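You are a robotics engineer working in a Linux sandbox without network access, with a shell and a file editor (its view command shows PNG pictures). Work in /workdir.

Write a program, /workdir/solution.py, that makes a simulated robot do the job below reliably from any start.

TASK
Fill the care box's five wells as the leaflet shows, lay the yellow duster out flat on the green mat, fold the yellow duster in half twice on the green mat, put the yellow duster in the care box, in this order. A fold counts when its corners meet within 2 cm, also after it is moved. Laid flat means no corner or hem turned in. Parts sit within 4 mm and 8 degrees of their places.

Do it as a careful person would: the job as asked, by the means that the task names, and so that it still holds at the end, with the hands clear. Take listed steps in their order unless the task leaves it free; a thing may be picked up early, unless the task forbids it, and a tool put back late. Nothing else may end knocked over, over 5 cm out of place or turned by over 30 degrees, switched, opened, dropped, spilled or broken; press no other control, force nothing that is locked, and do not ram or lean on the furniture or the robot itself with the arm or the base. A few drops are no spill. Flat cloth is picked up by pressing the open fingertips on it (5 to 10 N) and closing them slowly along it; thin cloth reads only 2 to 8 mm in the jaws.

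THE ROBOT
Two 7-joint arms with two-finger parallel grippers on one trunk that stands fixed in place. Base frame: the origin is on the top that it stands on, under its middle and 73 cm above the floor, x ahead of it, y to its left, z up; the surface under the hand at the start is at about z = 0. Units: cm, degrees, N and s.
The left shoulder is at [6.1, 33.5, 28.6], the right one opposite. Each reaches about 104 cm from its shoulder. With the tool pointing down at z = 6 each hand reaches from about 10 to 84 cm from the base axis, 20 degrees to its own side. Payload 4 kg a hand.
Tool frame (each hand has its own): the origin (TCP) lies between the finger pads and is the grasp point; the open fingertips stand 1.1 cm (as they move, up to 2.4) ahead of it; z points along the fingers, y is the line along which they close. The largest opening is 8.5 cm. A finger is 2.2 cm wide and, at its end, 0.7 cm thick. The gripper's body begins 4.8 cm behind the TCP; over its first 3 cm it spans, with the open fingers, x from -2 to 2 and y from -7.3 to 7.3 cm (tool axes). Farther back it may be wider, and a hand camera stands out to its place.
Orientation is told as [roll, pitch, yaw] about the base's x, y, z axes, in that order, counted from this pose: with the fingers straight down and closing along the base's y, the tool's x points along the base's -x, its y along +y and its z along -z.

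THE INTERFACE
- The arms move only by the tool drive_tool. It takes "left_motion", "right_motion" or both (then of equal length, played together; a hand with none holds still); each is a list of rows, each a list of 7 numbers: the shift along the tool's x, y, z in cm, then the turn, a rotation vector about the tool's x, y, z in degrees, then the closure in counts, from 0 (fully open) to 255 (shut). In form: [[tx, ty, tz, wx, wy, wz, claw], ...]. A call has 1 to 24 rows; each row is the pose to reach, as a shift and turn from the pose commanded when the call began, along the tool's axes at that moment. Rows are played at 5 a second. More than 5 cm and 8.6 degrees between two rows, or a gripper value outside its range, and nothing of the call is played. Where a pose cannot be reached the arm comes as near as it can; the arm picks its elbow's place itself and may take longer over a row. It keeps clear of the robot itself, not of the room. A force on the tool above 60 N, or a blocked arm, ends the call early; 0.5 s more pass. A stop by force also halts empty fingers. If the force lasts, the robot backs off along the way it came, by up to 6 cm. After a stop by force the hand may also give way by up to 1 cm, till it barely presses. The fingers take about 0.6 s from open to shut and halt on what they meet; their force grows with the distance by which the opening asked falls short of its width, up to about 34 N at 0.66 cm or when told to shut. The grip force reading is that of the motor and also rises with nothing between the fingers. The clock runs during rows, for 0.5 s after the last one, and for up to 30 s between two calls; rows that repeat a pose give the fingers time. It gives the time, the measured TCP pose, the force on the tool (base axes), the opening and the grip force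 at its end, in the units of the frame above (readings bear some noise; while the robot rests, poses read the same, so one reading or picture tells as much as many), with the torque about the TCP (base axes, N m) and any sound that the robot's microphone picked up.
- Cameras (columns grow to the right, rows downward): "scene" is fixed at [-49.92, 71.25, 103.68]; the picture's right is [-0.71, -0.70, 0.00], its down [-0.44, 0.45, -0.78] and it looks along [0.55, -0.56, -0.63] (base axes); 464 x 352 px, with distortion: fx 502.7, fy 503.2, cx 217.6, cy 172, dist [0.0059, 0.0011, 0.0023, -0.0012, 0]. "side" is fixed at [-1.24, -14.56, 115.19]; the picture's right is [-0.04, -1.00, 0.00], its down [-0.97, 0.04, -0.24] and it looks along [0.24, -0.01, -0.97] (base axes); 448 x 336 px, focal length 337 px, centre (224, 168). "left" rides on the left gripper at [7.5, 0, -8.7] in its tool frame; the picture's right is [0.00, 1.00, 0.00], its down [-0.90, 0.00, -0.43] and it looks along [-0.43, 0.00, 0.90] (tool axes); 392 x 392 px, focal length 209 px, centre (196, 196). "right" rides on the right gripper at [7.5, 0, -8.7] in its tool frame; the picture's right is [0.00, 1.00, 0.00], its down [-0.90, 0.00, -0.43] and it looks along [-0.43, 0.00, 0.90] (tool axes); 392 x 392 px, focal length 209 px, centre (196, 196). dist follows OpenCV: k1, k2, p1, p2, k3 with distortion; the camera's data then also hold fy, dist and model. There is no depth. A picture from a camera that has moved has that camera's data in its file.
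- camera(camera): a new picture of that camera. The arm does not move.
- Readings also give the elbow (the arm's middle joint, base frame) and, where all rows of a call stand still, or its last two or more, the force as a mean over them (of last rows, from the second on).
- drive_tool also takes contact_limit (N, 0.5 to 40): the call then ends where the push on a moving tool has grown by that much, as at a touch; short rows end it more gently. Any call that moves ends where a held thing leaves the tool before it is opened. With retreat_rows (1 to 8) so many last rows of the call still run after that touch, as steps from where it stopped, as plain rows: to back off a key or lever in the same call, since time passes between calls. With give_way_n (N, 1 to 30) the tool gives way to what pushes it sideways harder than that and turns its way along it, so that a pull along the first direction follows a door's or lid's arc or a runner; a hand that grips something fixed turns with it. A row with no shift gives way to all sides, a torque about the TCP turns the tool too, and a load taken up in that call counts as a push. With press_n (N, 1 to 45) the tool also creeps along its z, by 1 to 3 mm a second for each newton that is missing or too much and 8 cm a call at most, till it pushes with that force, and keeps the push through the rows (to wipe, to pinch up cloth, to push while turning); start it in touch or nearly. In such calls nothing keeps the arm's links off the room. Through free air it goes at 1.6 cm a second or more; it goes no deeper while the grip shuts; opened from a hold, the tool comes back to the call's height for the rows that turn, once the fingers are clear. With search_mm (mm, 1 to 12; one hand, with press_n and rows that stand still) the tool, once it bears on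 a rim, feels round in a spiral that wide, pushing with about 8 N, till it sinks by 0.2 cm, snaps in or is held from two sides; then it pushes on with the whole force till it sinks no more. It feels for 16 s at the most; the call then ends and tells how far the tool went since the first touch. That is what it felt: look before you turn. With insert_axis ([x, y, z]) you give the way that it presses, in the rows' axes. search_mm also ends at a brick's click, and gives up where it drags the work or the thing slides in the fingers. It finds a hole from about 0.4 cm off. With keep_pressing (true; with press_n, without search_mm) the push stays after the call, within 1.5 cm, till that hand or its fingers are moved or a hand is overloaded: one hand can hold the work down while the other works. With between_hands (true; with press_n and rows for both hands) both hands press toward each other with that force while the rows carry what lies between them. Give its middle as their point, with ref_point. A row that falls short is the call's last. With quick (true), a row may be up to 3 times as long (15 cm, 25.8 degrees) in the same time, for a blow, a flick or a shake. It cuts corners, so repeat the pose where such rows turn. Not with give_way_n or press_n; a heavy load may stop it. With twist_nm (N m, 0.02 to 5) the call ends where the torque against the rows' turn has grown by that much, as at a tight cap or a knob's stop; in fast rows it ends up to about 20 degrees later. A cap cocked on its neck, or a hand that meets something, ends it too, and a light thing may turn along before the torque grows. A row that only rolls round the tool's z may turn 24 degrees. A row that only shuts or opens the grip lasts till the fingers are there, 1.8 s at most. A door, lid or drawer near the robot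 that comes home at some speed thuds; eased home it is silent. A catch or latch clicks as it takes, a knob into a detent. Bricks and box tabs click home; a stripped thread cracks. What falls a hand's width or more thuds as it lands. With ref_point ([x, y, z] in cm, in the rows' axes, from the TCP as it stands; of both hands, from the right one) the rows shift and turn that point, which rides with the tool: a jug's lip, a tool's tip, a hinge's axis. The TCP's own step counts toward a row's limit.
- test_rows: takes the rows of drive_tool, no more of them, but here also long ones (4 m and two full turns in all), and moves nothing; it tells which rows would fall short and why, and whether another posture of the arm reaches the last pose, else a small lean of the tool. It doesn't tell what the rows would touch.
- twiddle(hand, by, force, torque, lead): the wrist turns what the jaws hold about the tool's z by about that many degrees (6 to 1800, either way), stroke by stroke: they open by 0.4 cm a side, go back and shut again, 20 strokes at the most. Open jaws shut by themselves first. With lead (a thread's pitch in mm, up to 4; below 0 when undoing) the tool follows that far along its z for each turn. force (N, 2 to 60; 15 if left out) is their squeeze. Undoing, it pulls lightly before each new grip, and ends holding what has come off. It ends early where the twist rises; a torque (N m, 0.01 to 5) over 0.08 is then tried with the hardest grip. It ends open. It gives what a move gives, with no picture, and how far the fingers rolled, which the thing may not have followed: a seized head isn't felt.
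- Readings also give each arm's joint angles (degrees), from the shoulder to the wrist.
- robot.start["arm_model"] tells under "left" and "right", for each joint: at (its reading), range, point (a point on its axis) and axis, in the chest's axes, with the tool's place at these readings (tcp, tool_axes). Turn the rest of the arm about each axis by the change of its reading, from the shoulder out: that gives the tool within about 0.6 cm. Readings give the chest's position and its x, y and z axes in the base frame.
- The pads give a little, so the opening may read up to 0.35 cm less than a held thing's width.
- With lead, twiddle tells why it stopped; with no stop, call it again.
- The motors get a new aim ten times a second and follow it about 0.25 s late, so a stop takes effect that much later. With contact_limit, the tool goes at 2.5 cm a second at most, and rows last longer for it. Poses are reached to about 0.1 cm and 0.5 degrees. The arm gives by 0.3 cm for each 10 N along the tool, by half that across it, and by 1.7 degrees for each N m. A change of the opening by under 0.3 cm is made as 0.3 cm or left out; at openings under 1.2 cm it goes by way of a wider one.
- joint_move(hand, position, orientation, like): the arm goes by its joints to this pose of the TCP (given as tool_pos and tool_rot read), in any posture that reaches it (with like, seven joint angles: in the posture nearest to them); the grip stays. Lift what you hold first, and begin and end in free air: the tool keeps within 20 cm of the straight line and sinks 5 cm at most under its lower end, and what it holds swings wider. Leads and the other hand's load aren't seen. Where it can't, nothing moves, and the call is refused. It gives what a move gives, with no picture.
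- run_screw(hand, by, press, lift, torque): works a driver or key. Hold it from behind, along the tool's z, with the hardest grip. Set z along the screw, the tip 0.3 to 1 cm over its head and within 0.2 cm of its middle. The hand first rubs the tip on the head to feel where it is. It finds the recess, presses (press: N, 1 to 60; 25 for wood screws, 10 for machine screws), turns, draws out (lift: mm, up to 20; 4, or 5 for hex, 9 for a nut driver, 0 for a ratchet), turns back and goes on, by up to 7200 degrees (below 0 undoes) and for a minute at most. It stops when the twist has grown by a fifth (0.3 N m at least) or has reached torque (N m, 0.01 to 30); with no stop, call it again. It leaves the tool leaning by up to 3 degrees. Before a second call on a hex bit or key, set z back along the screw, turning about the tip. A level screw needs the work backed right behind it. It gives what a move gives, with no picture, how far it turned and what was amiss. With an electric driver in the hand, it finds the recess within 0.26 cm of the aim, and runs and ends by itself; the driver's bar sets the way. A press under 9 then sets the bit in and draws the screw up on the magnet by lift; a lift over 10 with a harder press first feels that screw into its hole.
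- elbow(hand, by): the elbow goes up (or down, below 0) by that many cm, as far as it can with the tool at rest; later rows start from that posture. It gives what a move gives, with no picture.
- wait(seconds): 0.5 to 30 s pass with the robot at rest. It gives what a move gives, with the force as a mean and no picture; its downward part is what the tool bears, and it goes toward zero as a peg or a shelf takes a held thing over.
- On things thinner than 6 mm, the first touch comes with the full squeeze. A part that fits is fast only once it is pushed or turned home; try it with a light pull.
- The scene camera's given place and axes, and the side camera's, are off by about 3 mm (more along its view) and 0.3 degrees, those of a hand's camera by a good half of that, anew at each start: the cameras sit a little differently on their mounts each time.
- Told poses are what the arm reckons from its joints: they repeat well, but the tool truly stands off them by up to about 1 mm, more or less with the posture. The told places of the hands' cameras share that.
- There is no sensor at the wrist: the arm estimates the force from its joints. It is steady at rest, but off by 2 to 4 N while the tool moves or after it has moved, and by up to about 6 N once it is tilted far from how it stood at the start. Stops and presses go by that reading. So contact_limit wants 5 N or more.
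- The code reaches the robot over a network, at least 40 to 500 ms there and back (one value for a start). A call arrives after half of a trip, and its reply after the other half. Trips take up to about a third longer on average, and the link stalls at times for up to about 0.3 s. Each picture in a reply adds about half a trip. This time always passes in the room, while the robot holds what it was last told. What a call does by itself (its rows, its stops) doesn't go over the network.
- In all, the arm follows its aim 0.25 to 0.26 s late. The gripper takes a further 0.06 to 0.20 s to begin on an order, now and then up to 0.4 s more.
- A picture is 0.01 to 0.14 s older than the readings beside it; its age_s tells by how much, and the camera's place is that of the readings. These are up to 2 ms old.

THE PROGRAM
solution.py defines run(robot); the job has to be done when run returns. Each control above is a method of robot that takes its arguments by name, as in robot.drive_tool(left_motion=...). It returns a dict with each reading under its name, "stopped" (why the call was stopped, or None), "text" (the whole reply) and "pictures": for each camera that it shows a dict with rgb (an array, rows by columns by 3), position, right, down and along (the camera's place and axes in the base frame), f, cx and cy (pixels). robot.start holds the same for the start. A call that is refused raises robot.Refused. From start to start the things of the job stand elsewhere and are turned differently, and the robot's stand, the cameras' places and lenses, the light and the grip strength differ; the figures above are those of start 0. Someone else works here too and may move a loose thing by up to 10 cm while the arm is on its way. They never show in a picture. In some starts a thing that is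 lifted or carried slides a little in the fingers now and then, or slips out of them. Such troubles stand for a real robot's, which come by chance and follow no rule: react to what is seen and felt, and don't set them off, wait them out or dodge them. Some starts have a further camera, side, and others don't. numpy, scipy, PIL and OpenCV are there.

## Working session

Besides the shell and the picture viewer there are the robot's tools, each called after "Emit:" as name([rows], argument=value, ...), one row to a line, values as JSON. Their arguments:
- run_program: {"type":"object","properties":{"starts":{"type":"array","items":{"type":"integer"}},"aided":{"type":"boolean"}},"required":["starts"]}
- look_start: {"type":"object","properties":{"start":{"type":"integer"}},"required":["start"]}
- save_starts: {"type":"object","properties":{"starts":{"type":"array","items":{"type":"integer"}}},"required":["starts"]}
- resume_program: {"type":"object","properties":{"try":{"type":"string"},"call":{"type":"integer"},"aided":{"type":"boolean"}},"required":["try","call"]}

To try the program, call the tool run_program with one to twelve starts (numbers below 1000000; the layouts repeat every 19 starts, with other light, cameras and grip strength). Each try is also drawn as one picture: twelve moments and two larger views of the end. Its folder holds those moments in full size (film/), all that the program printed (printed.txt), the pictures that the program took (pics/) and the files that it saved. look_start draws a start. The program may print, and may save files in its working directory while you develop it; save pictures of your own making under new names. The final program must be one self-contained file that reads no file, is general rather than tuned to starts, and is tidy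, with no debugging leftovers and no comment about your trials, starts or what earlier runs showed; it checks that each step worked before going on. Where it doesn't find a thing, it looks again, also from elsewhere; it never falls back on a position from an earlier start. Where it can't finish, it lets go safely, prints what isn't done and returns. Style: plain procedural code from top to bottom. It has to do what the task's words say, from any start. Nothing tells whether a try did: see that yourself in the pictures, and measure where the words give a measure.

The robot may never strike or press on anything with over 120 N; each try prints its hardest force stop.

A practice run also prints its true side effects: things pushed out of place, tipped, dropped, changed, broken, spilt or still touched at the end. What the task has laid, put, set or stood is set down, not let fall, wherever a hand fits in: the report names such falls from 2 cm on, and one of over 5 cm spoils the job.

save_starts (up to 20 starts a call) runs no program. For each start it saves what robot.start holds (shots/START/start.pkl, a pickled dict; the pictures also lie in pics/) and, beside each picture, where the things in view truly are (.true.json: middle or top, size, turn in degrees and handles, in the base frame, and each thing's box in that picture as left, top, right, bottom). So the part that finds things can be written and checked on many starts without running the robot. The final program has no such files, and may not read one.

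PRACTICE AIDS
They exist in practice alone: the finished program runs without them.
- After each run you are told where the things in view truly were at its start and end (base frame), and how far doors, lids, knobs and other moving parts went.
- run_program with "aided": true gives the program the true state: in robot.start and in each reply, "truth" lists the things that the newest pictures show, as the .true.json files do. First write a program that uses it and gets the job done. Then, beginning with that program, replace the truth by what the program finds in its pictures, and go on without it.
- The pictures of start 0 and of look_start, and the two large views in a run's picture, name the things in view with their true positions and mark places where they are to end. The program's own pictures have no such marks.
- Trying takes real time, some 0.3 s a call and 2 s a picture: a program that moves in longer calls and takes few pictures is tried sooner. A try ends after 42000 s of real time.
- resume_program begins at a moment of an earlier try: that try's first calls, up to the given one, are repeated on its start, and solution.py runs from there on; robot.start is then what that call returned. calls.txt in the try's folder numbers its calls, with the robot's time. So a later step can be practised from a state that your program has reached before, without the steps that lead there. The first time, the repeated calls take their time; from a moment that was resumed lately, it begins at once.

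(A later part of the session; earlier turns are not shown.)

```bash
cd /workdir && cat s/cloth.py
```

```text
# ---------------------------------------------------------------- seeing the duster

SIDE = 31.2                                 # of the duster
NEAREST = 15.0                              # hanging cloth is clear of the robot's feet from here on
THIN, TWO_LAYERS = 0.1, 0.33                # the least that the jaws read on it
CELL, PACE = 0.2, 0.25                      # grain of a top view; step along an outline


def on_mat(x, y, z=0):
    return S['mat'][0] + turn(UP, S['mat'][1]) @ [x, y, z]


def on_cloth(place, layers=1):
    return at(place, floor_under(place[None])[0] + 0.25 * layers - 0.1)


def yellow(rgb):
    r, g, b = np.moveaxis(blur(rgb, 0.8), -1, 0)
    excess = (r + g) / 2 - b
    purity = excess / (r + 10)
    core = (purity > 0.45) & (g > 0.65 * r) & (g < 1.05 * r) & (excess > 40)
    if core.sum() < 50:
        return core
    return (r > 0.97 * g) & (g > 0.65 * r) & ((excess > 0.5 * np.median(excess[core])) | (purity > 0.42) & (excess > 25))


def trace(pic, centre, z=0.4):
    """The duster in a picture: its outline counterclockwise, how creased it looks along that, and whether all is in view."""
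    steps = np.arange(-44, 44, CELL)
    places = np.stack(np.meshgrid(centre[0] + steps, centre[1] + steps, [z], indexing='ij'), axis=-1)[:, :, 0]
    uv = project(pic, places)
    rgb, shown = sample(pic['rgb'].astype(np.float32), uv), sample(pic['open'], uv) > 0.9
    mask = cv2.morphologyEx((yellow(rgb) & shown).astype(np.uint8), cv2.MORPH_CLOSE, np.ones((3, 3)))
    loop = max(cv2.findContours(mask, cv2.RETR_EXTERNAL, cv2.CHAIN_APPROX_NONE)[0], key=cv2.contourArea, default=None)
    if loop is None or cv2.contourArea(loop) * CELL ** 2 < 60:
        return None
    inner = cv2.erode(cv2.drawContours(np.zeros_like(mask), [loop], 0, 1, -1), np.ones((5, 5))).astype(np.float32)

    def local_mean(image, cm):
        return blur(image * inner, cm / CELL) / (blur(inner, cm / CELL) + 1e-6)

    tone = np.log(rgb + 25)
    creases = local_mean(sum(np.abs(local_mean(t, 0.3) - local_mean(t, 1.2)) for t in (tone[..., 1], tone[..., 2])), 2)
    cells = tuple(loop[::-1, 0, ::-1].T)
    line = ndimage.gaussian_filter1d(np.column_stack([places[cells], creases[cells]]), 1.5, axis=0, mode='wrap')
    line = line if area(line) > 0 else line[::-1]
    run = np.cumsum(np.linalg.norm((line - np.roll(line, 1, 0))[:, :2], axis=1))
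    line = np.stack([np.interp(np.arange(0, run[-1], PACE), run, column, period=run[-1]) for column in line.T], axis=1)
    return dict(outline=line[:, :3] * [1, 1, 0], creases=line[:, 3], whole=cv2.erode(shown * np.uint8(1), np.ones((5, 5)))[cells].all())


def area(outline):
    return float(np.sum(outline[:, 0] * np.roll(outline[:, 1], -1) - outline[:, 1] * np.roll(outline[:, 0], -1)) / 2)


def bends(outline, near, far):
    """At each point of an outline: the inner angle between the stretches near to far cm either way, and its middle heading."""
    back, on = (np.roll(outline, s * int(far / PACE), 0) - np.roll(outline, s * int(near / PACE), 0) for s in (1, -1))
    angle = np.degrees(np.arctan2(np.cross(on, back)[:, 2], (on * back).sum(axis=1))) % 360
    return angle, np.degrees(np.arctan2(on[:, 1], on[:, 0])) + angle / 2


def tips(outline):
    angle = bends(outline, 0, 2)[0]
    return np.flatnonzero((angle == ndimage.minimum_filter1d(angle, 21, mode='wrap')) & (angle < 145))


def rectangle(outline):
    """The least rectangle round an outline: its middle, its yaw, its depth along that and its width."""
    yaw = (cv2.minAreaRect(outline[:, :2].astype(np.float32))[2] + 45) % 90 - 45
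    local = outline @ turn(UP, yaw)
    return turn(UP, yaw) @ (local.max(axis=0) + local.min(axis=0)) / 2, yaw, *np.ptp(local, axis=0)[:2]


def corners(outline):
    """Where the lines along an outline's four sides meet: far left, near left, near right, far right."""
    ends = np.linalg.norm(frame(*rectangle(outline), 0, 99)[:, None] - outline, axis=2).argmin(axis=1)
    lines = []
    for a, b in zip(np.roll(ends, 1), ends):
        run = outline[(a + np.arange(10, max((b - a) % len(outline) - 10, 12))) % len(outline), :2]
        normal = np.linalg.svd(run - run.mean(axis=0))[2][1]
        lines.append([*normal, -normal @ run.mean(axis=0)])
    meets = np.cross(lines, np.roll(lines, -1, 0))
    return meets / (meets[:, 2:] + 1e-9) * [1, 1, 0]


def measures(outline):
    """An outline's sides (far, left, near, right), and how far it stays from each of their corners."""
    points = corners(outline)
    return np.linalg.norm(points - np.roll(points, 1, 0), axis=1), np.linalg.norm(points[:, None] - outline, axis=2).min(axis=1)


def lies_on_mat(outline):
    return np.abs((outline - S['mat'][0]) @ turn(UP, S['mat'][1]))[:, :2].max() < 21


def stand_by(hand):
    """Takes a hand off the mat."""
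    if hand == 'left':
        park(hand)
    else:
        travel(hand, leaning(hand, at([24, S['mat'][0][1] - 36], 24), 0))


def look_at_duster(centre, height=52, hand='left', tag='look'):
    """The whole duster from above. Looks from other places till it is in view."""
    z, elsewhere = max(centre[2], 0.4), [on_mat(-4, 26), on_mat(0, 0), on_mat(2, -30), on_mat(10, 24), on_mat(-16, 40)]
    for attempt in range(8):
        stand_by(other(hand))
        pose = eye_pose(hand, at(centre, height), 0, 8)
        shape = pose and travel(hand, pose) and trace(picture(hand, tag), centre, z)
        if shape and (shape['whole'] or attempt > 2):
            du(tag); log('area %.0f' % area(shape['outline']), 'sides, cuts', *(m.round(1) for m in measures(shape['outline'])))  #D
            for either in HANDS:
                straighten(either)
            return shape
        log('LOOK AGAIN', centre, bool(pose), bool(shape))  #D
        centre = rectangle(shape['outline'])[0] if shape else elsewhere[attempt % len(elsewhere)]
        hand, height = 'left' if centre[1] > on_mat(0, -20)[1] else 'right', min(height + 10, 52)
    raise Failed('the duster is nowhere to be seen')


# ---------------------------------------------------------------- holding cloth

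def at_tips(tip, R):
    """The pose in which the lowest edge of the fingertips is at the height of tip."""
    return tip - TIP * R[:, 2] + 1.1 * abs(R[2, 0]) * UP, R


def leaning(hand, tip, yaw, away=ORIGIN):
    """A pose for the fingertips, the wrist leaning by the vector away (degrees) and along the arm as its reach needs."""
    base = Rot.from_rotvec(np.cross(UP, away), degrees=True).as_matrix() @ downward(yaw)
    side, best = np.cross(tip - SHOULDER[hand], UP), (-np.inf, None)
    for angle in sorted(range(-44, 70, 2), key=abs):
        pose = at_tips(tip, turn(side, angle) @ base)
        best = max(best, (slack(hand, *pose), pose), key=lambda b: b[0])
        if best[0] > 1:
            break
    return best[1]


def limbs(hand, p, R):
    """Balls (x, y, z, radius) that cover a hand, its camera and its arm."""
    local = np.array([[0, 1.6, 0, 1.6], [0, -1.6, 0, 1.6], [0, 3.5, -5.5, 2.8], [0, -3.5, -5.5, 2.8], [7.5, 0, -10.5, 3.4],
                      *([0, 0, -z, 4.4] for z in (10, 15, 20, 25, WRIST))])
    q = np.radians(posture(hand, p, R)[0])
    wrist = p - WRIST * R[:, 2]
    elbow = SHOULDER[hand] + UPPER_ARM * (np.sin(q[1]) * way(heading(wrist - SHOULDER[hand])) + np.cos(q[1]) * UP)
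    return np.vstack([np.column_stack([p + local[:, :3] @ R.T, local[:, 3]]), np.linspace([*wrist, 4.6], [*elbow, 5], 6)[1:],
                      np.linspace([*elbow, 5], [*SHOULDER[hand], 5.5], 7)[1:]])


def hold_poses(hand, grip, keys, slant=0):
    """A hand's poses for keys (middle, spin, widening) of a pair of hands; grip is its (offset from their middle, yaw).

    The right wrist leans to the right by slant degrees at least.
    """
    offset, yaw = grip
    span, poses = 2 * np.linalg.norm(offset), []
    for middle, spin, more in keys:
        out = turn(UP, spin) @ offset * 2 / max(span, 1)
        tip = middle + out * (span + more) / 2
        across = max(slant, np.clip(1.8 * (tip[1] - 12), 0, 36) * np.clip((tip[2] - 1.2) / 7, 0, 1) * out[0] ** 2) * (hand == 'right')
        poses.append(leaning(hand, tip, yaw + spin, out * np.clip(1.5 * (25 - span - more), 0, 19) + across * way(-90)))
    return poses


def pinch_choices(hand, spot, middle, keys, points):
    """The ways, as (cost, pose, yaw, balls), for a hand to pinch at a spot and to follow keys.

    A spot is a place, a closing line, how strictly that is meant, and any shifts that the hand is to make there.
    """
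    place, closing, strictness, *shifts = spot
    choices = []
    for yaw in closing + 90 + np.arange(0, 360, 15):
        cost = strictness * abs(wrap(2 * (yaw - closing - 90))) / 2
        later = hold_poses(hand, (at(place - middle, 0), yaw), keys) if cost < 100 else None
        if later is None or any(slack(hand, *pose) < 0 or clearance(*pose, 4, points) < 0.5 for pose in later):
            continue
        rolls = [posture(hand, *pose)[0][6] for pose in later]
        for tilt in (0, 8, -8, 16, -16, 24, -24, 32, -32, 40):
            p, R = at_tips(place, downward(yaw, tilt))
            roll = np.array([posture(hand, p, R)[0][6]] + rolls)
            if (np.abs(np.diff(roll)).max(initial=0) < 170
                    and all(min(slack(hand, p + shift + z * UP, R) for z in (0, 7)) >= 0 and clearance(p + shift, R, 5, points) > 0.5
                            for shift in [ORIGIN] + shifts)):
                strain = abs(tilt) + 0.04 * np.abs(roll).max() + 0.5 * max(0, np.abs(roll).max() - 130)
                choices.append((cost + strain, (p, R), yaw, [limbs(hand, *pose) for pose in [(p, R)] + later]))
    return sorted(choices, key=lambda choice: choice[0])[:70]


def pinch_plans(spots, lift, lay, margin=5):
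    """Ways for one hand or both to pinch at spots and to follow the keys of lift and lay clear of each other.

    The cheapest comes first; each of the others has a wrist turned differently.
    """
    middle, points = np.mean([spot[0] for spot in spots.values()], axis=0), obstacles()
    choices = [pinch_choices(hand, spot, middle, [lift[-1], lay[-1]], points) for hand, spot in spots.items()]
    if not all(choices):
        return
    costs = sum(np.meshgrid(*([choice[0] for choice in c] for c in choices), indexing='ij'))
    yaws = np.array(np.meshgrid(*([choice[2] for choice in c] for c in choices), indexing='ij'))
    if len(choices) == 2:
        a, b = (np.array([choice[3] for choice in c]) for c in choices)
        room = np.array([(np.linalg.norm(balls[:, :, None, :3] - b[:, :, None, :, :3], axis=-1)
                          - balls[:, :, None, 3] - b[:, :, None, :, 3]).min(axis=(1, 2, 3)) for balls in a])
        costs = costs + np.where(room < 1.5, np.inf, 8 * np.maximum(0, margin - room))
    for _ in range(4):
        if costs.min() < np.inf:
            best = {hand: c[k] for hand, c, k in zip(spots, choices, np.unravel_index(np.argmin(costs), costs.shape))}
            yield dict(cost=costs.min(), lift=lift, lay=lay, poses={hand: choice[1] for hand, choice in best.items()},
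                       grips={hand: (at(spots[hand][0] - middle, 0), choice[2]) for hand, choice in best.items()})
            costs[np.all([np.abs(wrap(y - choice[2])) < 40 for y, choice in zip(yaws, best.values())], axis=0)] = np.inf


def reach_down(plan, gap):
    """Sets the fingertips just above the cloth, if the arms can follow the whole plan. Returns whether it did."""
    poses = plan['poses']
    log('GRIPS', *(p + TIP * R[:, 2] for p, R in poses.values()), 'cost %.0f spin %.0f' % (plan['cost'], plan['lift'][-1][1]), *[(round(wrap(g[1])), round(np.degrees(np.arcsin(poses[h][1][2, 0])))) for h, g in plan['grips'].items()])  #D
    ways = {}
    for hand, (p, R) in poses.items():
        beside = p + 9 * UP + unit(SHOULDER[hand] * [0, 1, 0]) * 10 * (len(poses) - 1)
        path = next(ways_to(hand, (beside if slack(hand, beside, R) > 0 else p + 9 * UP, R)), None)
        if path is None:
            return False
        ways[hand] = path[:-1] + [(p + 6 * UP, R, claw(gap))]
    return (reachable({hand: path + [poses[hand]] + hold_poses(hand, plan['grips'][hand], plan['lift'])
                       + hold_poses(hand, plan['grips'][hand], plan['lay'], plan.get('slant', 0)) for hand, path in ways.items()})
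            and move(ways, hold=2) and move({hand: [(p + 0.3 * UP, R)] for hand, (p, R) in poses.items()}, step=2.5))


def first_reached(plans, gap):
    return next((plan for plan in plans if reach_down(plan, gap)), None)


def pinch(hands, gap, force, pinning=None):
    """Presses the open fingertips on the cloth, shuts them along it and lifts a little.

    With pinning, a direction for each hand, the finger on that side stays where it is and the other sweeps up to it.
    """
    for wait in (3, 0, 0):
        shares = [0] * wait + list(np.linspace(0, 1, 7)[1:]) + [1]
        closures = [claw(gap * (1 - f)) for f in shares[:-2]] + [SHUT] * 2
        if play({hand: [(S['aim'][hand][0] + f * gap / 2 * (pinning[hand] if pinning else 0), S['aim'][hand][1], c)
                        for f, c in zip(shares, closures)] for hand in hands}, press_n=force):
            break
        gap = max(reading(hand, 'finger_gap') for hand in hands)
    pinched = [reading(hand, 'finger_gap') for hand in hands]  #D
    play({hand: [(measured(hand)[0] + z * UP, S['aim'][hand][1], SHUT) for z in (0.2, 0.2, 0.7, 1.4, 2.2, 2.2)] for hand in hands})
    log('pinched', pinched, [reading(hand, 'finger_gap') for hand in hands], 'gap %.1f F %.0f' % (gap, force))  #D


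def holds_cloth(hands):
    return all(reading(hand, 'finger_gap') > THIN for hand in hands)


def release(hands, gap=4.5):
    play({hand: [(p - min(s, 3) * R[:, 2] + max(s - 3, 0) * UP, R, claw(gap)) for s in (0, 0, 0, 1, 3, 6, 10)]
          for hand, (p, R) in S['aim'].items() if hand in hands})


def take_cloth(poses, centre, gap, force, least=1.5 * THIN):
    """Pinches the cloth in each hand; one that finds too little tries again nearer to centre. Returns whether all hold some."""
    pinch(list(poses), gap, force)
    for hand, (p, R) in poses.items():
        for attempt in (1, 2, 3):
            if reading(hand, 'finger_gap') < least:
                stay([hand], [SHUT] + [claw(gap + 0.3 * attempt)] * 3, [-1.2, -1.2, -1.2, 0.5])
                move({hand: [(p + 0.4 * attempt * way(heading(centre - p - TIP * R[:, 2])) + 0.3 * UP, R)]}, step=1)
                pinch([hand], gap + 0.3 * attempt, force + 2)
    if holds_cloth(poses):
        return True
    release(list(poses))
    return False


def swing(grips, keys, step=4.5, slant=0, **options):
    """Takes the hands through keys (middle, spin, widening), also if one loses the cloth. Returns whether they got through."""
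    fine = [keys[0]]
    for a, b in zip(keys, keys[1:]):
        count = int(np.ceil(max(np.linalg.norm(b[0] - a[0]) / 9, abs(b[1] - a[1]) / 20, abs(b[2] - a[2]) / 6, 0.1)))
        fine += [[u + (v - u) * (k + 1) / count for u, v in zip(a, b)] for k in range(count)]
    ways = {hand: hold_poses(hand, grip, fine, slant) for hand, grip in grips.items()}
    for _ in range(3):
        if move(ways, step=step, **options):
            return True
        if 'left the tool' not in S['last']['text'] or 'contact_limit' in options:
            break
        nearest = np.argmin(sum(np.linalg.norm([p - S['aim'][hand][0] for p, R in ways[hand]], axis=1) for hand in ways))
        ways = {hand: path[nearest:] for hand, path in ways.items()}
    return False


def lift_keys(start, top, spin, more=0):
    """Keys from the table up to top, turning by spin on the way."""
    return [(at(start, 8), 0, 0), (at(0.7 * start + 0.3 * top, 0.75 * top[2] + 1), 0.3 * spin, 0),
            (at(0.3 * start + 0.7 * top, top[2] + 1), 0.7 * spin, more), (top, spin, more)]


def lay_way(end, toward, length, run):
    """Places through which the top of a hanging cloth goes, so that its lower hem trails and it comes to lie straight."""
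    return [at(end - s * way(toward), z) for s, z in ((run, length + 2.5), (run - 1, length + 0.9), (run - 9, length - 1.5), (3.5, 2.6), (0, 1.1))]


def lay_plans(spots, places, spin, more=0, margin=5):
    start = np.mean([spot[0] for spot in spots.values()], axis=0)
    return pinch_plans(spots, lift_keys(start, places[0], spin, more), [(place, spin, more) for place in places[1:]], margin)


def lay(grips, keys, slant=0):
    """Draws the hanging cloth down onto the table."""
    if not swing(grips, keys, 3.2, slant):
        swing(grips, keys[-1:], 3.2)


# ---------------------------------------------------------------- spreading the duster

def tip_spot(outline, index):
    """A place for a pinch just inside a point of the outline, and the heading inward there."""
    angle, inward = (values[index] for values in bends(outline, 0.75, 4))
    depth = np.clip(1.7 / np.sin(np.radians(min(angle, 180)) / 2), 1.9, 3)
    return on_cloth(outline[index] + depth * way(inward)), inward


def hem_spot(outline, index, sense, depth, strictness):
    """A spot for a pinch across the edge that leaves a point of the outline counterclockwise (sense 1) or clockwise.

    It lies beyond where that edge gets straight, because a corner that is turned in stays so once it has been squeezed.
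    """
    angle = bends(outline, 0.75, 4)[0][index]
    if angle < 65:
        place, inward = tip_spot(outline, index)
        return place, inward, 0.3
    edge = outline[(index + sense * np.arange(48)) % len(outline)]
    depths = [sense * np.cross(unit(edge[k + 25] - edge[k]), edge[:k + 26] - edge[k])[:, 2] for k in range(22)]
    first = next((k for k, d in enumerate(depths) if np.abs(d[k:]).max() < 0.4 and d[0] >= 0.07 * k), 0)
    run = edge[first + 4:first + 20]
    along = unit(run[-4:].mean(axis=0) - run[:4].mean(axis=0))
    inward = sense * np.cross(UP, along)
    start = run.mean(axis=0) + along * (along @ (edge[first] - run.mean(axis=0)))
    aside = 2.3 if first > 2 or angle > 100 else np.clip(1.7 + depth / np.tan(np.radians(angle)), 1.7, 3)
    return on_cloth(start + aside * along + depth * inward), heading(inward), strictness


def thin_ends(shape):
    """Points of the outline that stand out and look like one layer; the best first."""
    outline = shape['outline']
    merit = np.linalg.norm(outline - outline.mean(axis=0), axis=1) - 200 * shape['creases']
    merit -= [max([0] + [9 - dist(point, place) for place in S['held']]) for point in outline]
    peaks = np.flatnonzero(merit == ndimage.maximum_filter1d(merit, 41, mode='wrap'))
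    near = [min(tips(outline), key=lambda k: dist(outline[k], outline[peak]), default=peak) for peak in peaks]
    return [k if dist(outline[k], outline[peak]) < 3 else peak
            for _, k, peak in sorted(zip(-merit[peaks], near, peaks))]


def leave_hem(hands, toward):
    """Opens the jaws on a hem that they have laid. If they are square to it they first tip it outward."""
    square = holds_cloth(hands) and all(abs(S['aim'][hand][1][:, 1] @ way(toward)) > 0.9 for hand in hands)
    tipping = turn(way(toward - 90), 25 * square)
    move({hand: [at_tips(at(p + TIP * R[:, 2], 1.05), tipping @ R)] for hand, (p, R) in S['aim'].items() if hand in hands}, step=0.7)
    out = tipping @ way(toward) * square
    play({hand: [(p + gap / 2 * out + z * UP, R, claw(gap)) for gap, z in zip([1.5, 3] + [4.5] * 6, (0, 0, 0, 0, 1, 3, 6, 10))]
          for hand, (p, R) in S['aim'].items() if hand in hands})


def drag_out(shape):
    """Hangs the duster from one point and trails it across the mat, so that a corner comes last. Returns whether it did."""
    outline = shape['outline']
    places = [on_mat(2, y, z) for y, z in ((33, 45), (25, 41), (14, 32), (-10, 3), (-13, 2.3))]
    for index in thin_ends(shape)[:4]:
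        spots = [hem_spot(outline, index, sense, 2.3, 0.5) for sense in (1, -1)]
        plans = [dict(plan, cost=plan['cost'] + extra) for spot in spots for spin, extra in ((wrap(90 - spot[1]), 0), (0, 25))
                 for plan in lay_plans({'left': spot}, places, spin)]
        plan = first_reached(sorted(plans, key=lambda plan: plan['cost'])[:5], 3.6)
        if plan:
            S.update(held=[outline[index]], trail=90, repeats=0)
            if not take_cloth(plan['poses'], outline.mean(axis=0), 3.6, 7):
                return False
            swing(plan['grips'], plan['lift'], hold=1)
            lay(plan['grips'], plan['lay'])
            leave_hem(['left'], -90)
            S['held'] = [places[-1]]
            return True
    return False


def hem_pairs(shape):
    """Stretches (cost, from, to) of the outline that may be a hem, with a corner at one end at least; the likeliest first."""
    outline, count, ends = shape['outline'], len(shape['outline']), tips(shape['outline'])
    doubt = 100 * shape['creases'] + 10
    doubt[ends] += np.minimum(0.3 * np.abs(bends(outline, 0, 2)[0][ends] - 100), 9) - 10
    depth = outline @ way(S['trail'])
    doubt[ends] -= 4 * (depth[ends] > depth.max() - 3)
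    pairs = set()
    for a in ends:
        for sense in (1, -1):
            options = []
            for steps in range(int(14 / PACE), min(int(40 / PACE), count // 2)):
                run = (a + sense * np.arange(steps + 1)) % count
                b, chord = run[-1], outline[run[-1]] - outline[a]
                span = np.linalg.norm(chord)
                if 15 < span < 33.5 and (b in ends or steps % 6 == 0):
                    bulge = sense * np.cross(outline[run] - outline[a], chord / span)[:, 2]
                    held = sum(any(dist(outline[k], place) < 7 for place in S['held']) for k in (a, b))
                    parallel = abs(chord @ way(S['trail'])) < 0.5 * span
                    cost = (doubt[a] + doubt[b] + 0.5 * min(doubt[a], doubt[b]) + 3 * bulge.max() - 3 * bulge.min()
                            + max(0, 30.5 - span) + (0, 0, 12)[held] + 5 * S['repeats'] * parallel * (span < 29.5)
                            + 15 * sum(dist(outline[k], place) < 5 for k in (a, b) for place in S['missed']))
                    options.append((round(cost, 1), *(a, b)[::sense]))
            pairs.update(sorted(options)[:1])
    return sorted(pairs)


def hem_plans(outline, a, b, depth):
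    """The ways for both hands to take a stretch of the outline and to lay the duster out behind it, the stretch leading."""
    out = heading(outline[b] - outline[a]) - 90
    spots = [hem_spot(outline, k, sense, depth, 0.8 if area(outline) > 0.55 * SIDE ** 2 else 0.5) for k, sense in ((a, 1), (b, -1))]
    span = dist(spots[0][0], spots[1][0])
    length = float(np.hypot(27.7, max(0, 27 - span)))
    for toward, (right, left) in ((0, spots), (180, spots[::-1])):
        spin = wrap(toward - out)
        x = max(on_mat(13.5, 0)[0], NEAREST + length + 9) if toward == 0 else max(on_mat(-13.5, 0)[0], NEAREST + 6)
        places = lay_way(at([x, on_mat(0, max(span, 24) / 2 - 14)[1]], 0), toward, length, length + 9)
        for plan in lay_plans({'left': left, 'right': right}, places, spin) if abs(spin) < 125 else ():
            yield dict(plan, cost=plan['cost'] + 0.1 * abs(spin), span=span, toward=toward, ends=outline[[a, b]])


def draw_taut(plan):
    """Moves the left hand away from the right one till the cloth pulls on that. Returns by how much."""
    top, spin, _ = plan['lift'][-1]
    most, rest = 33 - plan['span'], reading('right', 'wrist_force')[1]
    p, R = measured('left')
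    for _ in range(3):
        done = swing({'left': plan['grips']['left']}, [(top + most / 2 * way(90), spin, most)], step=0.5, contact_limit=5)
        pull = reading('right', 'wrist_force')[1] - rest
        log('pull %.1f' % pull, [reading(h, 'finger_gap') for h in HANDS])  #D
        if done or pull > 1.3 or not holds_cloth(HANDS):
            break
    after = measured('left')
    more = (after[0] + TIP * after[1][:, 2] - p - TIP * R[:, 2])[1]
    log('taut %.1f -> %.1f' % (plan['span'], plan['span'] + more))  #D
    return more - 0.8


def wipe(strokes, force, widening=0):
    """Slides each hand's pressed fingertips along its stroke (place, shift). Returns whether the arms could."""
    spots = {hand: (on_cloth(place), heading(shift), 2 if widening else 0.3, shift) for hand, (place, shift) in strokes.items()}
    keys = [(at(spots['left'][0] + spots['right'][0], 16) / 2, 0, 0)]
    if not first_reached(pinch_plans(spots, keys, keys), 1.3):
        return False
    shares = [0, 0, *np.linspace(0, 1, 10), 1, 1]
    play({hand: [(S['aim'][hand][0] + f * shift - 0.15 * max(0, f * widening - 2.7) * UP, S['aim'][hand][1], claw(1.3 + f * widening))
                 for f in shares] for hand, (_, shift) in strokes.items()}, press_n=force)
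    play({hand: [(measured(hand)[0] + z * UP, R, S['claw'][hand]) for z in (1, 3, 6, 10)] for hand, (p, R) in S['aim'].items()})
    return True


def corner_stroke(outline, index, inset, length):
    points = corners(outline)
    out = unit(points[index] - points.mean(axis=0))
    return points[index] - inset * out, length * out


def smooth_corners(outline):
    """Strokes the corners flat, two at a time: the inner finger stays, the outer one slides out over the corner."""
    insets = np.maximum(5.5, 2 * measures(outline)[1] + 1.5)
    for pair in ((0, 3), (1, 2)):
        wipe({hand: corner_stroke(outline, k, insets[k], 2.75) for hand, k in zip(HANDS, pair)}, 4, 5.5)


def unroll(outline, index):
    """Draws the duster away from a corner that is tucked under, pressing on that so that the mat holds it back."""
    cut, hand = measures(outline)[1][index], HANDS[index // 2]
    place, shift = corner_stroke(outline, index, cut + 1.1, -min(2 * cut + 1.5, 6.5))
    for inset in (3, 6, 9):
        strokes = {hand: (place, shift), other(hand): (corner_stroke(outline, index - 2, inset, 0)[0], shift)}
        if wipe({either: strokes[either] for either in HANDS}, 5):
            break


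def slide_onto_mat(outline):
    """Draws the flat duster toward the middle of the mat by its two leading corners."""
    shift = 0.8 * (S['mat'][0] - corners(outline).mean(axis=0))
    for inset in (2.5, 5, 8):
        if wipe({hand: (corner_stroke(outline, k, inset, 0)[0], shift) for hand, k in zip(HANDS, (0, 3) if shift[0] > 0 else (1, 2))}, 5):
            break


def lay_out(shape, gap, force, inset):
    """Lifts the duster by its likeliest hem, draws that taut and lays the rest out behind it. Returns whether it did."""
    outline, plans = shape['outline'], []
    for cost, a, b in hem_pairs(shape)[:5]:
        if sum(rank < cost for rank, plan in plans) < 6:
            plans += [(cost + 0.08 * plan['cost'], plan) for plan in hem_plans(outline, a, b, gap / 2 + inset)]
    plan = first_reached((plan for _, plan in sorted(plans, key=lambda p: p[0])[:12]), gap)
    if plan is None:
        return False
    log('LAY span %.1f to %d' % (plan['span'], plan['toward']), 'var', gap, force, inset)  #D
    if not take_cloth(plan['poses'], outline.mean(axis=0), gap, force):
        S['missed'] += list(plan['ends'])
        return False
    swing(plan['grips'], plan['lift'], hold=2)
    more = draw_taut(plan) if plan['span'] < 26.8 and holds_cloth(HANDS) else np.clip(27.9 - plan['span'], 0.2, 0.6)
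    du('hang')  #D
    lay(plan['grips'], [(at(place, max(place[2], 2.3)) + more / 2 * way(90), spin, more) for place, spin, _ in plan['lay']])
    du('laid')  #D
    leave_hem(HANDS, plan['toward'])
    S.update(held=[measured(hand)[0] for hand in HANDS], trail=plan['toward'] + 180, missed=[],
             repeats=(S['repeats'] if abs(plan['lift'][-1][1]) < 40 else 0) + 1)
    return True


def flatten(shape, allowance):
    """Smooths a duster that is nearly flat, and mends what little is left. Returns how it lies then and whether that will do."""
    for attempt in range(7):
        outline = shape['outline']
        sides, cuts = measures(outline)
        even = attempt > 0 and sides.min() > 30.1 - allowance and area(outline) > 945 - 25 * allowance
        square = cuts.max() < 0.9 + allowance / 2
        if even and square and lies_on_mat(outline):
            return shape, True
        if sides.min() < 28.5 or area(outline) < 905 or attempt == 6:
            break
        if even and square:
            log('SLIDE')  #D
            slide_onto_mat(outline)
        elif attempt in (1, 3) and not square:
            log('UNROLL', cuts.argmax())  #D
            unroll(outline, cuts.argmax())
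        elif attempt in (0, 2, 4):
            smooth_corners(outline)
        else:
            break
        shape = look_at_duster(on_mat(0, 0), tag='smooth')
    return shape, False


def spread(shape):
    """Lays the duster out flat on the mat. Returns its outline.

    Where a lay brings no gain the jaws had several layers, so the next one takes another bite.
    """
    S.update(missed=[], repeats=0)
    bites = ((4.2, 7, 0.3), (2.8, 5, 0), (3, 4, 1.2))
    lays = stalls = smoothings = 0
    for _ in range(24):
        if area(shape['outline']) > 905 and measures(shape['outline'])[0].min() > 28.5:
            shape, flat = flatten(shape, min(0.2 * smoothings, 0.8))
            if flat:
                return shape['outline']
            smoothings += 1
        if time.time() - T0 > LIMIT: raise Failed('time')  #D
        share = area(shape['outline']) / SIDE ** 2
        hang = share < 0.45 and lays % 4 == 0 or len(S['missed']) > 4
        done = drag_out(shape) if hang else lay_out(shape, *(bites[stalls % 3] if share < 0.7 else (4.2, 7, -0.1)))
        if not done:
            S['missed'] += [ORIGIN]
        elif hang:
            S['missed'] = []
        lays = lays + done if share < 0.45 else 1
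        shape = look_at_duster(on_mat(2, 5 * hang) if done else rectangle(shape['outline'])[0], tag='op')
        stalls = 0 if hang or area(shape['outline']) / SIDE ** 2 > share + 0.15 else stalls + 1
    raise Failed('the duster does not come to lie flat')
```

```bash
cd /workdir && cat dev/mock3.py | head -80; grep -n "def open_side" -A22 bak/s_045/fold.py; cat s/debug.py; cat s/main.py
```

```text
"""planner check: real pictures of run 012, kinematic robot"""
import sys,glob; sys.argv=[0]+sys.argv[1:]
exec(open('/workdir/dev/mock2.py').read().split("if __name__")[0])
def prep(D):
    rd=D['read']; pic=D['pic']; old=S['last']
    h='left' if np.linalg.norm(pic['position']-rd['left_tool_pos'])<13 else 'right'
    S['last']=rd; out=study(pic,measured(h),rd[h+'_finger_gap']); S['last']=old; return out
class M3(Mock):
    def reply(s,*a,**k):
        r=Mock.reply(s,*a,**k)
        for h in HANDS: r[h+'_finger_gap']=max(r[h+'_finger_gap'],.2)
        return r
    def drive_tool(s,**kw):
        if kw.pop('quick',0): return s.reply()
        r=Mock.drive_tool(s,**kw); a,b=(limbs(h,*s.pose[h]) for h in HANDS)
        room=(np.linalg.norm(a[:,None,:3]-b[:,:3],axis=2)-a[:,None,3]-b[:,3]).min()
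        if room<1.5: print('ROOM',room,s.t)
        return r
def setup(n):
    r=M3(n,0); begin(r); S['mat']=(at(r.mat,0),0.); S['box']=(r.box,0.); S['parts']={k:seat(k,i) for k,i in {'jar':1,'bottle':0,'green pot':2,'blue pot':3,'cork':4}.items()}
    for h,y in (('right',-25),('left',15)): repose(h,eye_pose(h,np.array([31,y,46]),0))
    stand_by('right'); return r
def shape_of(f):
    D=pickle.load(open(f,'rb')); t=[t for t in D['truth'] or [] if 'duster' in t['name']]
    return trace(prep(D),t[0]['centre'] if t else S['mat'][0])
if __name__=='__main__':
    os.makedirs('/tmp/m3',exist_ok=True); os.chdir('/tmp/m3'); os.system('rm -f log.txt')
    for d in sorted(glob.glob('/workdir/runs/'+sys.argv[1]),key=lambda d:int(d.split('start')[1])):
        n=int(d.split('start')[1])
        for f in sorted(glob.glob(d+'/p[0-9]*.pkl')):
            tag=f.split('_')[-1][:-4]
            if tag not in sys.argv[2].split(','): continue
            r=setup(n); sh=shape_of(f); t0=time.time(); t=r.t; log('====',n,tag)
            S.update(held=[] if tag=='heap' else [on_mat(2,-14)] if tag=='op0' else [on_mat(-14,-11),on_mat(-14,12)],trail=90 if tag=='op0' else 0,repeats=int(tag not in('heap','op0')),missed=[],aligned=True,vary=lambda:[(.3,25,0,False),(.3,25,1,True)][n%2])
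            ok=drag_out(sh) if tag=='heap' else smooth_corners(sh['outline']) if tag=='op8' else lay_out(sh,4.2,7,.3)
            print(n,tag,ok,'%.1f/%.0f'%(time.time()-t0,r.t-t),end=' | ')
35:def open_side(near, yaw):
36-    """The middle of the strip's open side as the right hand's camera sees it, and how far apart its corners are."""
37-    pic = picture('right', 'arch')
38-    local = np.stack(np.meshgrid(np.arange(-2, 8, 0.1), np.arange(-18, 18, 0.1), [0.55], indexing='ij'), axis=-1)[:, :, 0]
39-    cloth = yellow(sample(pic['rgb'].astype(np.float32), project(pic, near + local @ turn(UP, yaw).T)))
40-    edge = cloth.argmax(axis=0)
41-    depth = int(np.median(edge[cloth.any(axis=0) & (np.abs(np.abs(local[0, :, 1]) - 5.5) < 2.5)]))
42-    along = local[0, cloth[:depth + 25].sum(axis=0) > 4, 1]
43-    return near + local[depth, 0, 0] * way(yaw) + (along[0] + along[-1]) / 2 * way(yaw + 90), along[-1] - along[0]
44-
45-
46-def crease_plan(left, right, yaw, poses):
47-    """The plan by which two hands that face each other fold the strip."""
48-    middle, places = at(left + right, 0) / 2, lay_way(on_mat(4.6, -10), -90, 13.8, 26)
49-    return dict(cost=0, slant=V['slant'], poses=poses, grips={'left': (at(left - middle, 0), yaw), 'right': (at(right - middle, 0), yaw + 180)},
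50-                lift=lift_keys(middle, places[0], -yaw), lay=[(at(place, max(place[2], 2.4)), -yaw, 0) for place in places[1:]])
51-
52-
53-def fold_again(outline):
54-    """Folds the strip in half.
55-
56-    The left hand pinches the crease and draws it up and back. That raises both layers of the open side in an arch,
57-    which the right hand takes by its faces.
import pickle, time
np.set_printoptions(precision=2, suppress=True, linewidth=200)
LIMIT = 4300; T0 = time.time(); S.update(calls=0, n=0, truth={})
def log(*a):
    with open('log.txt', 'a') as f:
        print('[%5.1f|%4.0f|%d]' % (S['last']['clock'], time.time() - T0, S['calls']), *a, file=f)
def said(r):
    return [l for l in r['text'].split('\n') if not l.startswith(('left_', 'right_', 'chest', 'clock', 'truth'))]
def keep(r, cam, tag):
    S['calls'] += 1; S['n'] += 1
    for t in r.get('truth') or []: S['truth'][t['name'] + (' top' if 'top' in t else '')] = t
    pickle.dump({'pic': r['pictures'][cam], 'truth': r.get('truth'), 'read': {k: v for k, v in S['last'].items() if k not in ('pictures', 'truth', 'text')}}, open('p%02d_%s.pkl' % (S['n'], tag or cam), 'wb'))
def show(h, tag=''):
    r = S['last']
    log(tag, h, r[h + '_tool_pos'], 'F', r[h + '_wrist_force'], 'gap', r[h + '_finger_gap'], 'gf', r[h + '_grip_force'], 'q', np.round(r[h + '_joint angles']).astype(int))
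def shows(hands, tag=''):
    for h in hands: show(h, tag)
def true(name):
    for t in S['last'].get('truth') or []: S['truth'][t['name'] + (' top' if 'top' in t else '')] = t
    return S['truth'].get(name)
def du(tag=''):
    t = true('yellow duster')
    if t: log(tag, 'duster', t['own_corners'], t['top_z'], t['lies_open'])
NAMES = {'jar': 'beeswax jar', 'bottle': 'oak oil bottle', 'green pot': 'green touch-up pot', 'blue pot': 'blue touch-up pot', 'cork': 'cork block'}
def told(name):
    t = true(NAMES[name])
    log('found', name, S['parts'][name], t and (t['centre'], t['yaw'], t['tilt']), np.round(S['fit'][:2], 2))


def pairs(tag):
    t = true('yellow duster')
    if t:
        C = np.array(t['own_corners']); log('RESULT', tag, sorted(round(float(np.linalg.norm(C[i] - C[j])), 1) for i in range(4) for j in range(i)))


# ---------------------------------------------------------------- the job

STEPS = ('fill the wells', 'lay the duster out flat', 'fold it twice', 'put it in the box')


def let_go_safely():
    """Lowers whatever a hand still holds till it rests, opens the hand and lifts it clear."""
    for hand in HANDS:
        p, R = S['aim'][hand] = measured(hand)
        gap = reading(hand, 'finger_gap')
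        if S['claw'][hand] == SHUT and gap > THIN:
            move({hand: [(at(p, TIP + 1), R)]}, step=0.5, contact_limit=6)
            let_go(hand, min(gap + 2, 8.5))
        move({hand: [raised(S['aim'][hand], 20)]})


def run(robot):
    begin(robot)
    try:
        fill_wells()
        put_duster_away()
        log('DONE')  #D
    except (Failed, robot.Refused) as trouble:
        log('FAILED', trouble)  #D
        print(f"Not done: {', '.join(STEPS[S['done']:])} ({trouble}).")
        let_go_safely()
```

```bash
cd /workdir && cat s/motion.py
```

```text
"""Fills the care box's wells, spreads the duster, folds it twice and puts it in the box."""
import cv2
import numpy as np
from scipy import ndimage, spatial
from scipy.spatial.transform import Rotation as Rot

UP = np.array([0.0, 0.0, 1.0])
HANDS = ('left', 'right')
SHOULDER = {'left': np.array([6.0, 33.0, 28.6]), 'right': np.array([6.0, -33.0, 28.6])}
UPPER_ARM, FOREARM, WRIST = 42.1, 31.4, 30.95
TIP = 2.35                                  # fingertips ahead of the TCP, jaws half shut or less
EYE = np.array([7.5, 0.0, -8.7])            # hand camera in the tool frame
ZERO_POSE = np.diag([-1.0, 1.0, -1.0])
SHUT = 255

S = {}                                      # robot, newest readings, commanded poses, things found


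class Failed(Exception):
    """A step could not be done."""


# ---------------------------------------------------------------- geometry

def unit(v):
    return np.asarray(v, float) / np.linalg.norm(v)


def wrap(angle):
    return (angle + 180) % 360 - 180


def heading(v):
    return float(np.degrees(np.arctan2(v[1], v[0])))


def way(angle):
    return np.array([np.cos(np.radians(angle)), np.sin(np.radians(angle)), 0.0])


def at(p, z):
    return np.array([p[0], p[1], z], float)


def dist(a, b):
    return float(np.hypot(a[0] - b[0], a[1] - b[1]))


def turn(axis, angle):
    return Rot.from_rotvec(unit(axis) * angle, degrees=True).as_matrix()


def downward(yaw, tilt=0):
    """Tool axes with the camera on the side yaw, the fingers tilted toward that side about their closing line."""
    c, s = np.cos(np.radians(tilt)), np.sin(np.radians(tilt))
    return np.stack([c * way(yaw) + s * UP, way(yaw - 90), s * way(yaw) - c * UP], axis=1)


def lean_and_yaw(R):
    axis = np.cross(-UP, R[:, 2])
    size = np.linalg.norm(axis)
    lean = axis / size * np.arctan2(size, -R[2, 2]) if size > 1e-9 else axis
    return lean, heading(Rot.from_rotvec(-lean).apply(R[:, 0]))


def ring(centre, radius, z, count=16):
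    a = np.linspace(0, 2 * np.pi, count, endpoint=False)
    return np.stack([centre[0] + radius * np.cos(a), centre[1] + radius * np.sin(a), np.full(count, float(z))], axis=1)


def frame(centre, yaw, length, width, z, step=1.0):
    """Points along the sides of a level rectangle, counterclockwise."""
    corners = [at(centre, z) + u * length / 2 * way(yaw) + v * width / 2 * way(yaw + 90)
               for u, v in ((1, 1), (-1, 1), (-1, -1), (1, -1), (1, 1))]
    return np.vstack([np.linspace(a, b, int(np.ceil(dist(a, b) / step)), endpoint=False)
                      for a, b in zip(corners, corners[1:])])


# ---------------------------------------------------------------- the arms

def posture(hand, p, R):
    """Elbow-up joint angles for a pose, and the distance from shoulder to wrist."""
    w = p - WRIST * R[:, 2] - SHOULDER[hand]
    span = np.linalg.norm(w)
    a, b, d = UPPER_ARM, FOREARM, np.clip(span, 12, UPPER_ARM + FOREARM - 0.01)
    q1 = np.arctan2(w[1], w[0])
    q2 = np.arccos(w[2] / span) - np.arccos((a * a + d * d - b * b) / (2 * a * d))
    q4 = np.pi - np.arccos((a * a + b * b - d * d) / (2 * a * b))
    M = (turn(UP, np.degrees(q1)) @ turn([0, 1, 0], np.degrees(q2 + q4))).T @ R * [-1, -1, 1]
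    q5, q6, q7 = np.arctan2(M[1, 2], M[0, 2]), np.arccos(np.clip(M[2, 2], -1, 1)), np.arctan2(M[2, 1], -M[2, 0])
    s = 1 if hand == 'left' else -1
    return np.degrees([-s * q1, q2, 0, q4, s * q5, q6, s * q7]), span


def slack(hand, p, R):
    """How far inside its comfortable range the arm is at a pose, in cm; below 0 when outside."""
    q, span = posture(hand, p, R)
    return min(span - 27.5, 70.5 - span, (105 - q[5]) / 3, (166 - abs(q[6])) / 8, (150 - abs(q[4])) / 8)


def reading(hand, name):
    return S['last'][hand + '_' + name]


def measured(hand):
    R = Rot.from_euler('xyz', reading(hand, 'tool_rot'), degrees=True).as_matrix() @ ZERO_POSE
    return np.array(reading(hand, 'tool_pos'), float), R


def claw(gap):
    return float(np.interp(gap, [0, 4.17, 5.24, 8.52], [229, 126.5, 100, 0]))


def begin(robot):
    S.update(robot=robot, last=robot.start, parts={}, seated=set(), done=0)
    if 'clock' not in robot.start: S['last'] = robot.wait(seconds=0.5)  #D
    S['aim'] = {hand: measured(hand) for hand in HANDS}
    S['claw'] = {hand: claw(reading(hand, 'finger_gap')) for hand in HANDS}


def rows_for(hand, path):
    """Rows for poses, counted from the commanded one; a turn past half a circle goes on the same way round."""
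    (p0, R0), rows, spin = S['aim'][hand], [], np.zeros(3)
    for p, R, closure in path:
        short = Rot.from_matrix(R0.T @ R).as_rotvec(degrees=True)
        spin = min(short, short - 360 * short / max(np.linalg.norm(short), 1e-9), key=lambda v: np.linalg.norm(v - spin))
        rows.append([float(value) for value in (*R0.T @ (p - p0), *spin, closure)])
    return rows


def play(paths, **options):
    """Plays rows, given for each hand as (position, axes, closure). Returns whether all were reached.

    Rows count from the commanded pose. The note of that is set right whenever a hand has come to rest.
    """
    count = max(len(path) for path in paths.values())
    for k in range(0, count, 24):
        part = {hand: (path + path[-1:] * (count - len(path)))[k:k + 24] for hand, path in paths.items()}
        reply = S['last'] = S['robot'].drive_tool(**{h + '_motion': rows_for(h, part[h]) for h in part}, **options)
        S['calls'] += 1  #D
        short = bool(reply['stopped']) or 'short' in reply['text']
        if short: log('SHORT', *[measured(h)[0] for h in part], ' '.join(l[:130] for l in said(reply) if 'allow a turn' not in l))  #D
        for hand, path in part.items():
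            p, R, S['claw'][hand] = path[-1]
            here, axes = measured(hand)
            resting = len(path) > 1 and np.allclose(path[-2][0], p) and np.allclose(path[-2][1], R)
            if not short and 'press_n' not in options and np.linalg.norm(here - p) > 0.6: log('LAG', hand, p, here - p)  #D
            if 'press_n' in options and not reply['stopped']:
                p, R = here + 0.03 * options['press_n'] * axes[:, 2], axes
            elif short or resting:
                p, R = here, axes
            S['aim'][hand] = (p, R)
        if short:
            return False
    return True


def move(ways, step=4.5, hold=0, **options):
    """Moves the hands together through waypoints (position, axes[, closure])."""
    count = max(len(w) for w in ways.values())
    points = {hand: [(*S['aim'][hand], S['claw'][hand])] for hand in ways}
    for hand, w in ways.items():
        for goal in w + w[-1:] * (count - len(w)):
            points[hand].append((goal[0], goal[1], goal[2] if len(goal) > 2 else points[hand][-1][2]))
    spins = {h: [Rot.from_matrix(a[1].T @ b[1]).as_rotvec() for a, b in zip(P, P[1:])] for h, P in points.items()}
    costs = [max(max(np.linalg.norm(P[i + 1][0] - P[i][0]) / step, np.degrees(np.linalg.norm(spins[h][i])) / 8, 1e-3)
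                 for h, P in points.items()) for i in range(count)]
    ends = np.concatenate([[0], np.cumsum(costs)])
    paths = {hand: [] for hand in ways}
    for t in np.linspace(0, ends[-1], int(np.ceil(ends[-1])) + 1)[1:]:
        i = min(np.searchsorted(ends, t) - 1, count - 1)
        f = (t - ends[i]) / costs[i]
        for hand, P in points.items():
            R = P[i][1] @ Rot.from_rotvec(spins[hand][i] * f).as_matrix()
            paths[hand].append((P[i][0] + f * (P[i + 1][0] - P[i][0]), R, P[i + 1][2]))
    return play({hand: path + path[-1:] * hold for hand, path in paths.items()}, **options)


def stay(hands, closures, rises=None, **options):
    """Works the jaws on the spot, or straight above it."""
    rises = [0] * len(closures) if rises is None else rises
    return play({h: [(S['aim'][h][0] + z * UP, S['aim'][h][1], c) for c, z in zip(closures, rises)] for h in hands},
                **options)


def settle(hand, pose, step=2.5):
    """Brings a hand to rest at a pose, as exactly as its readings tell."""
    for _ in range(3):
        move({hand: [pose]}, step=step, hold=2)
        if np.linalg.norm(S['aim'][hand][0] - pose[0]) < 0.06:
            break


def reachable(ways):
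    """Whether the hands can go together through their poses."""
    S['calls'] += 1  #D
    try:
        text = S['robot'].test_rows(**{hand + '_motion': rows_for(hand, [(*pose[:2], 0) for pose in poses])
                                       for hand, poses in ways.items()})['text']
    except S['robot'].Refused as e:
        log('TEST REFUSED', e)  #D
        return False
    if 'short' in text: log('TEST', text[:200])  #D
    return 'short' not in text


def route(hand, start, goal, bow=0, count=8):
    """Waypoints on which the wrist swings round the shoulder and the last joint keeps off its stop, bowed sideways."""
    ends = []
    for p, R in (start, goal):
        w = p - WRIST * R[:, 2] - SHOULDER[hand]
        lean, yaw = lean_and_yaw(R)
        ends.append([np.hypot(w[0], w[1]), heading(w), p[2], wrap(yaw - heading(w)), *turn(UP, -heading(w)) @ lean])
    poses = []
    for k, (radius, bearing, z, yaw, *lean) in enumerate(np.linspace(*ends, count + 1)[1:], 1):
        R = turn(UP, bearing) @ Rot.from_rotvec(lean).as_matrix() @ downward(yaw)
        aside = bow * np.sin(np.pi * k / count) * way(heading(goal[0] - start[0]) + 90)
        poses.append((at(SHOULDER[hand] + radius * way(bearing) + WRIST * R[:, 2] + aside, z), R))
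    return poses


def raised(pose, z):
    return at(pose[0], max(pose[0][2], z)), pose[1]


def repose(hand, pose):
    """Goes to a pose by the joints, ending elbow-up. Returns whether the arm did."""
    p, R = pose
    angles = Rot.from_matrix(R @ ZERO_POSE).as_euler('xyz', degrees=True)
    try:
        S['last'] = S['robot'].joint_move(hand=hand, position=p.tolist(), orientation=angles.tolist(),
                                          like=posture(hand, p, R)[0].tolist())
    except S['robot'].Refused as e:
        log('REFUSED', hand, p, e)  #D
        return False
    S['calls'] += 1  #D
    S['last'] = S['robot'].wait(seconds=0.5)
    S['calls'] += 1  #D
    S['aim'][hand] = measured(hand)
    return np.linalg.norm(S['aim'][hand][0] - p) < 1.5


def askew(hand):
    """How far the joints have wandered from the elbow-up posture, in degrees."""
    return np.abs(posture(hand, *measured(hand))[0] - reading(hand, 'joint angles')).max()


def straighten(hand):
    """Brings an arm whose hand is in free air back to the elbow-up posture, if it has wandered far from it."""
    if askew(hand) > 60:
        show(hand, 'ASKEW')  #D
        side = SHOULDER[hand] * [0, 1, 0] / 33
        places = [np.array([x, 0, z]) + y * side for x, y, z in ((42, 42, 34), (26, 68, 34), (50, 24, 36))]
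        any(repose(hand, pose) for pose in [S['aim'][hand]] + [(p, downward(heading(p - SHOULDER[hand]))) for p in places])


def ways_to(hand, goal, height=16, count=8):
    """Lists of waypoints to a pose, clear of the leaflet and no lower than height on the way."""
    start = raised(S['aim'][hand], height)
    for bow in (0, 12, -12, 24, -24):
        path = route(hand, start, raised(goal, height), bow, count)
        if all(clearance(*pose, 8.5, leaflet()) > 0.5 for pose in path):
            yield [start] + path + [goal]


def free_way(hand, goal, height=16):
    """The first way to a pose that the arm can follow, or None."""
    return next((path for path in ways_to(hand, goal, height) if reachable({hand: path})), None)


def travel(hand, goal, height=16):
    """Takes an empty hand to a pose, opening it on the way. Returns whether it got there."""
    path = free_way(hand, goal, height)
    if path and move({hand: path[:1] + [(*pose, 0) for pose in path[1:]]}):
        return True
    move({hand: [raised(S['aim'][hand], 26)]})
    stay([hand], [0])
    return repose(hand, raised(goal, 26)) and move({hand: [goal]})


def park(hand):
    """Takes a hand out of the other one's way."""
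    p, yaw = ([36, 52, 30], 25) if hand == 'left' else ([24, -70, 32], -60)
    pose = np.array(p, float), downward(yaw)
    if np.linalg.norm(S['aim'][hand][0] - p) > 3:
        travel(hand, pose)
    straighten(hand)


def other(hand):
    return HANDS[hand == 'left']


def eye_pose(hand, eye, yaw, tilt=0):
    """The pose that puts a hand's camera at eye, or as near below it as the arm reaches."""
    for drop in range(0, 30, 2):
        for more in (0, 6, 12, 18, 24):
            R = downward(yaw, tilt + more)
            z = eye[2] - drop
            p = at(eye, z) - way(yaw) * z * np.tan(np.radians(more)) - R @ EYE
            if slack(hand, p, R) >= 0:
                return p, R
    return None


def picture(hand, tag=None):
    reply = S['robot'].camera(camera=hand)
    keep(reply, hand, tag)  #D
    return study(reply['pictures'][hand], measured(hand), reading(hand, 'finger_gap'))
```

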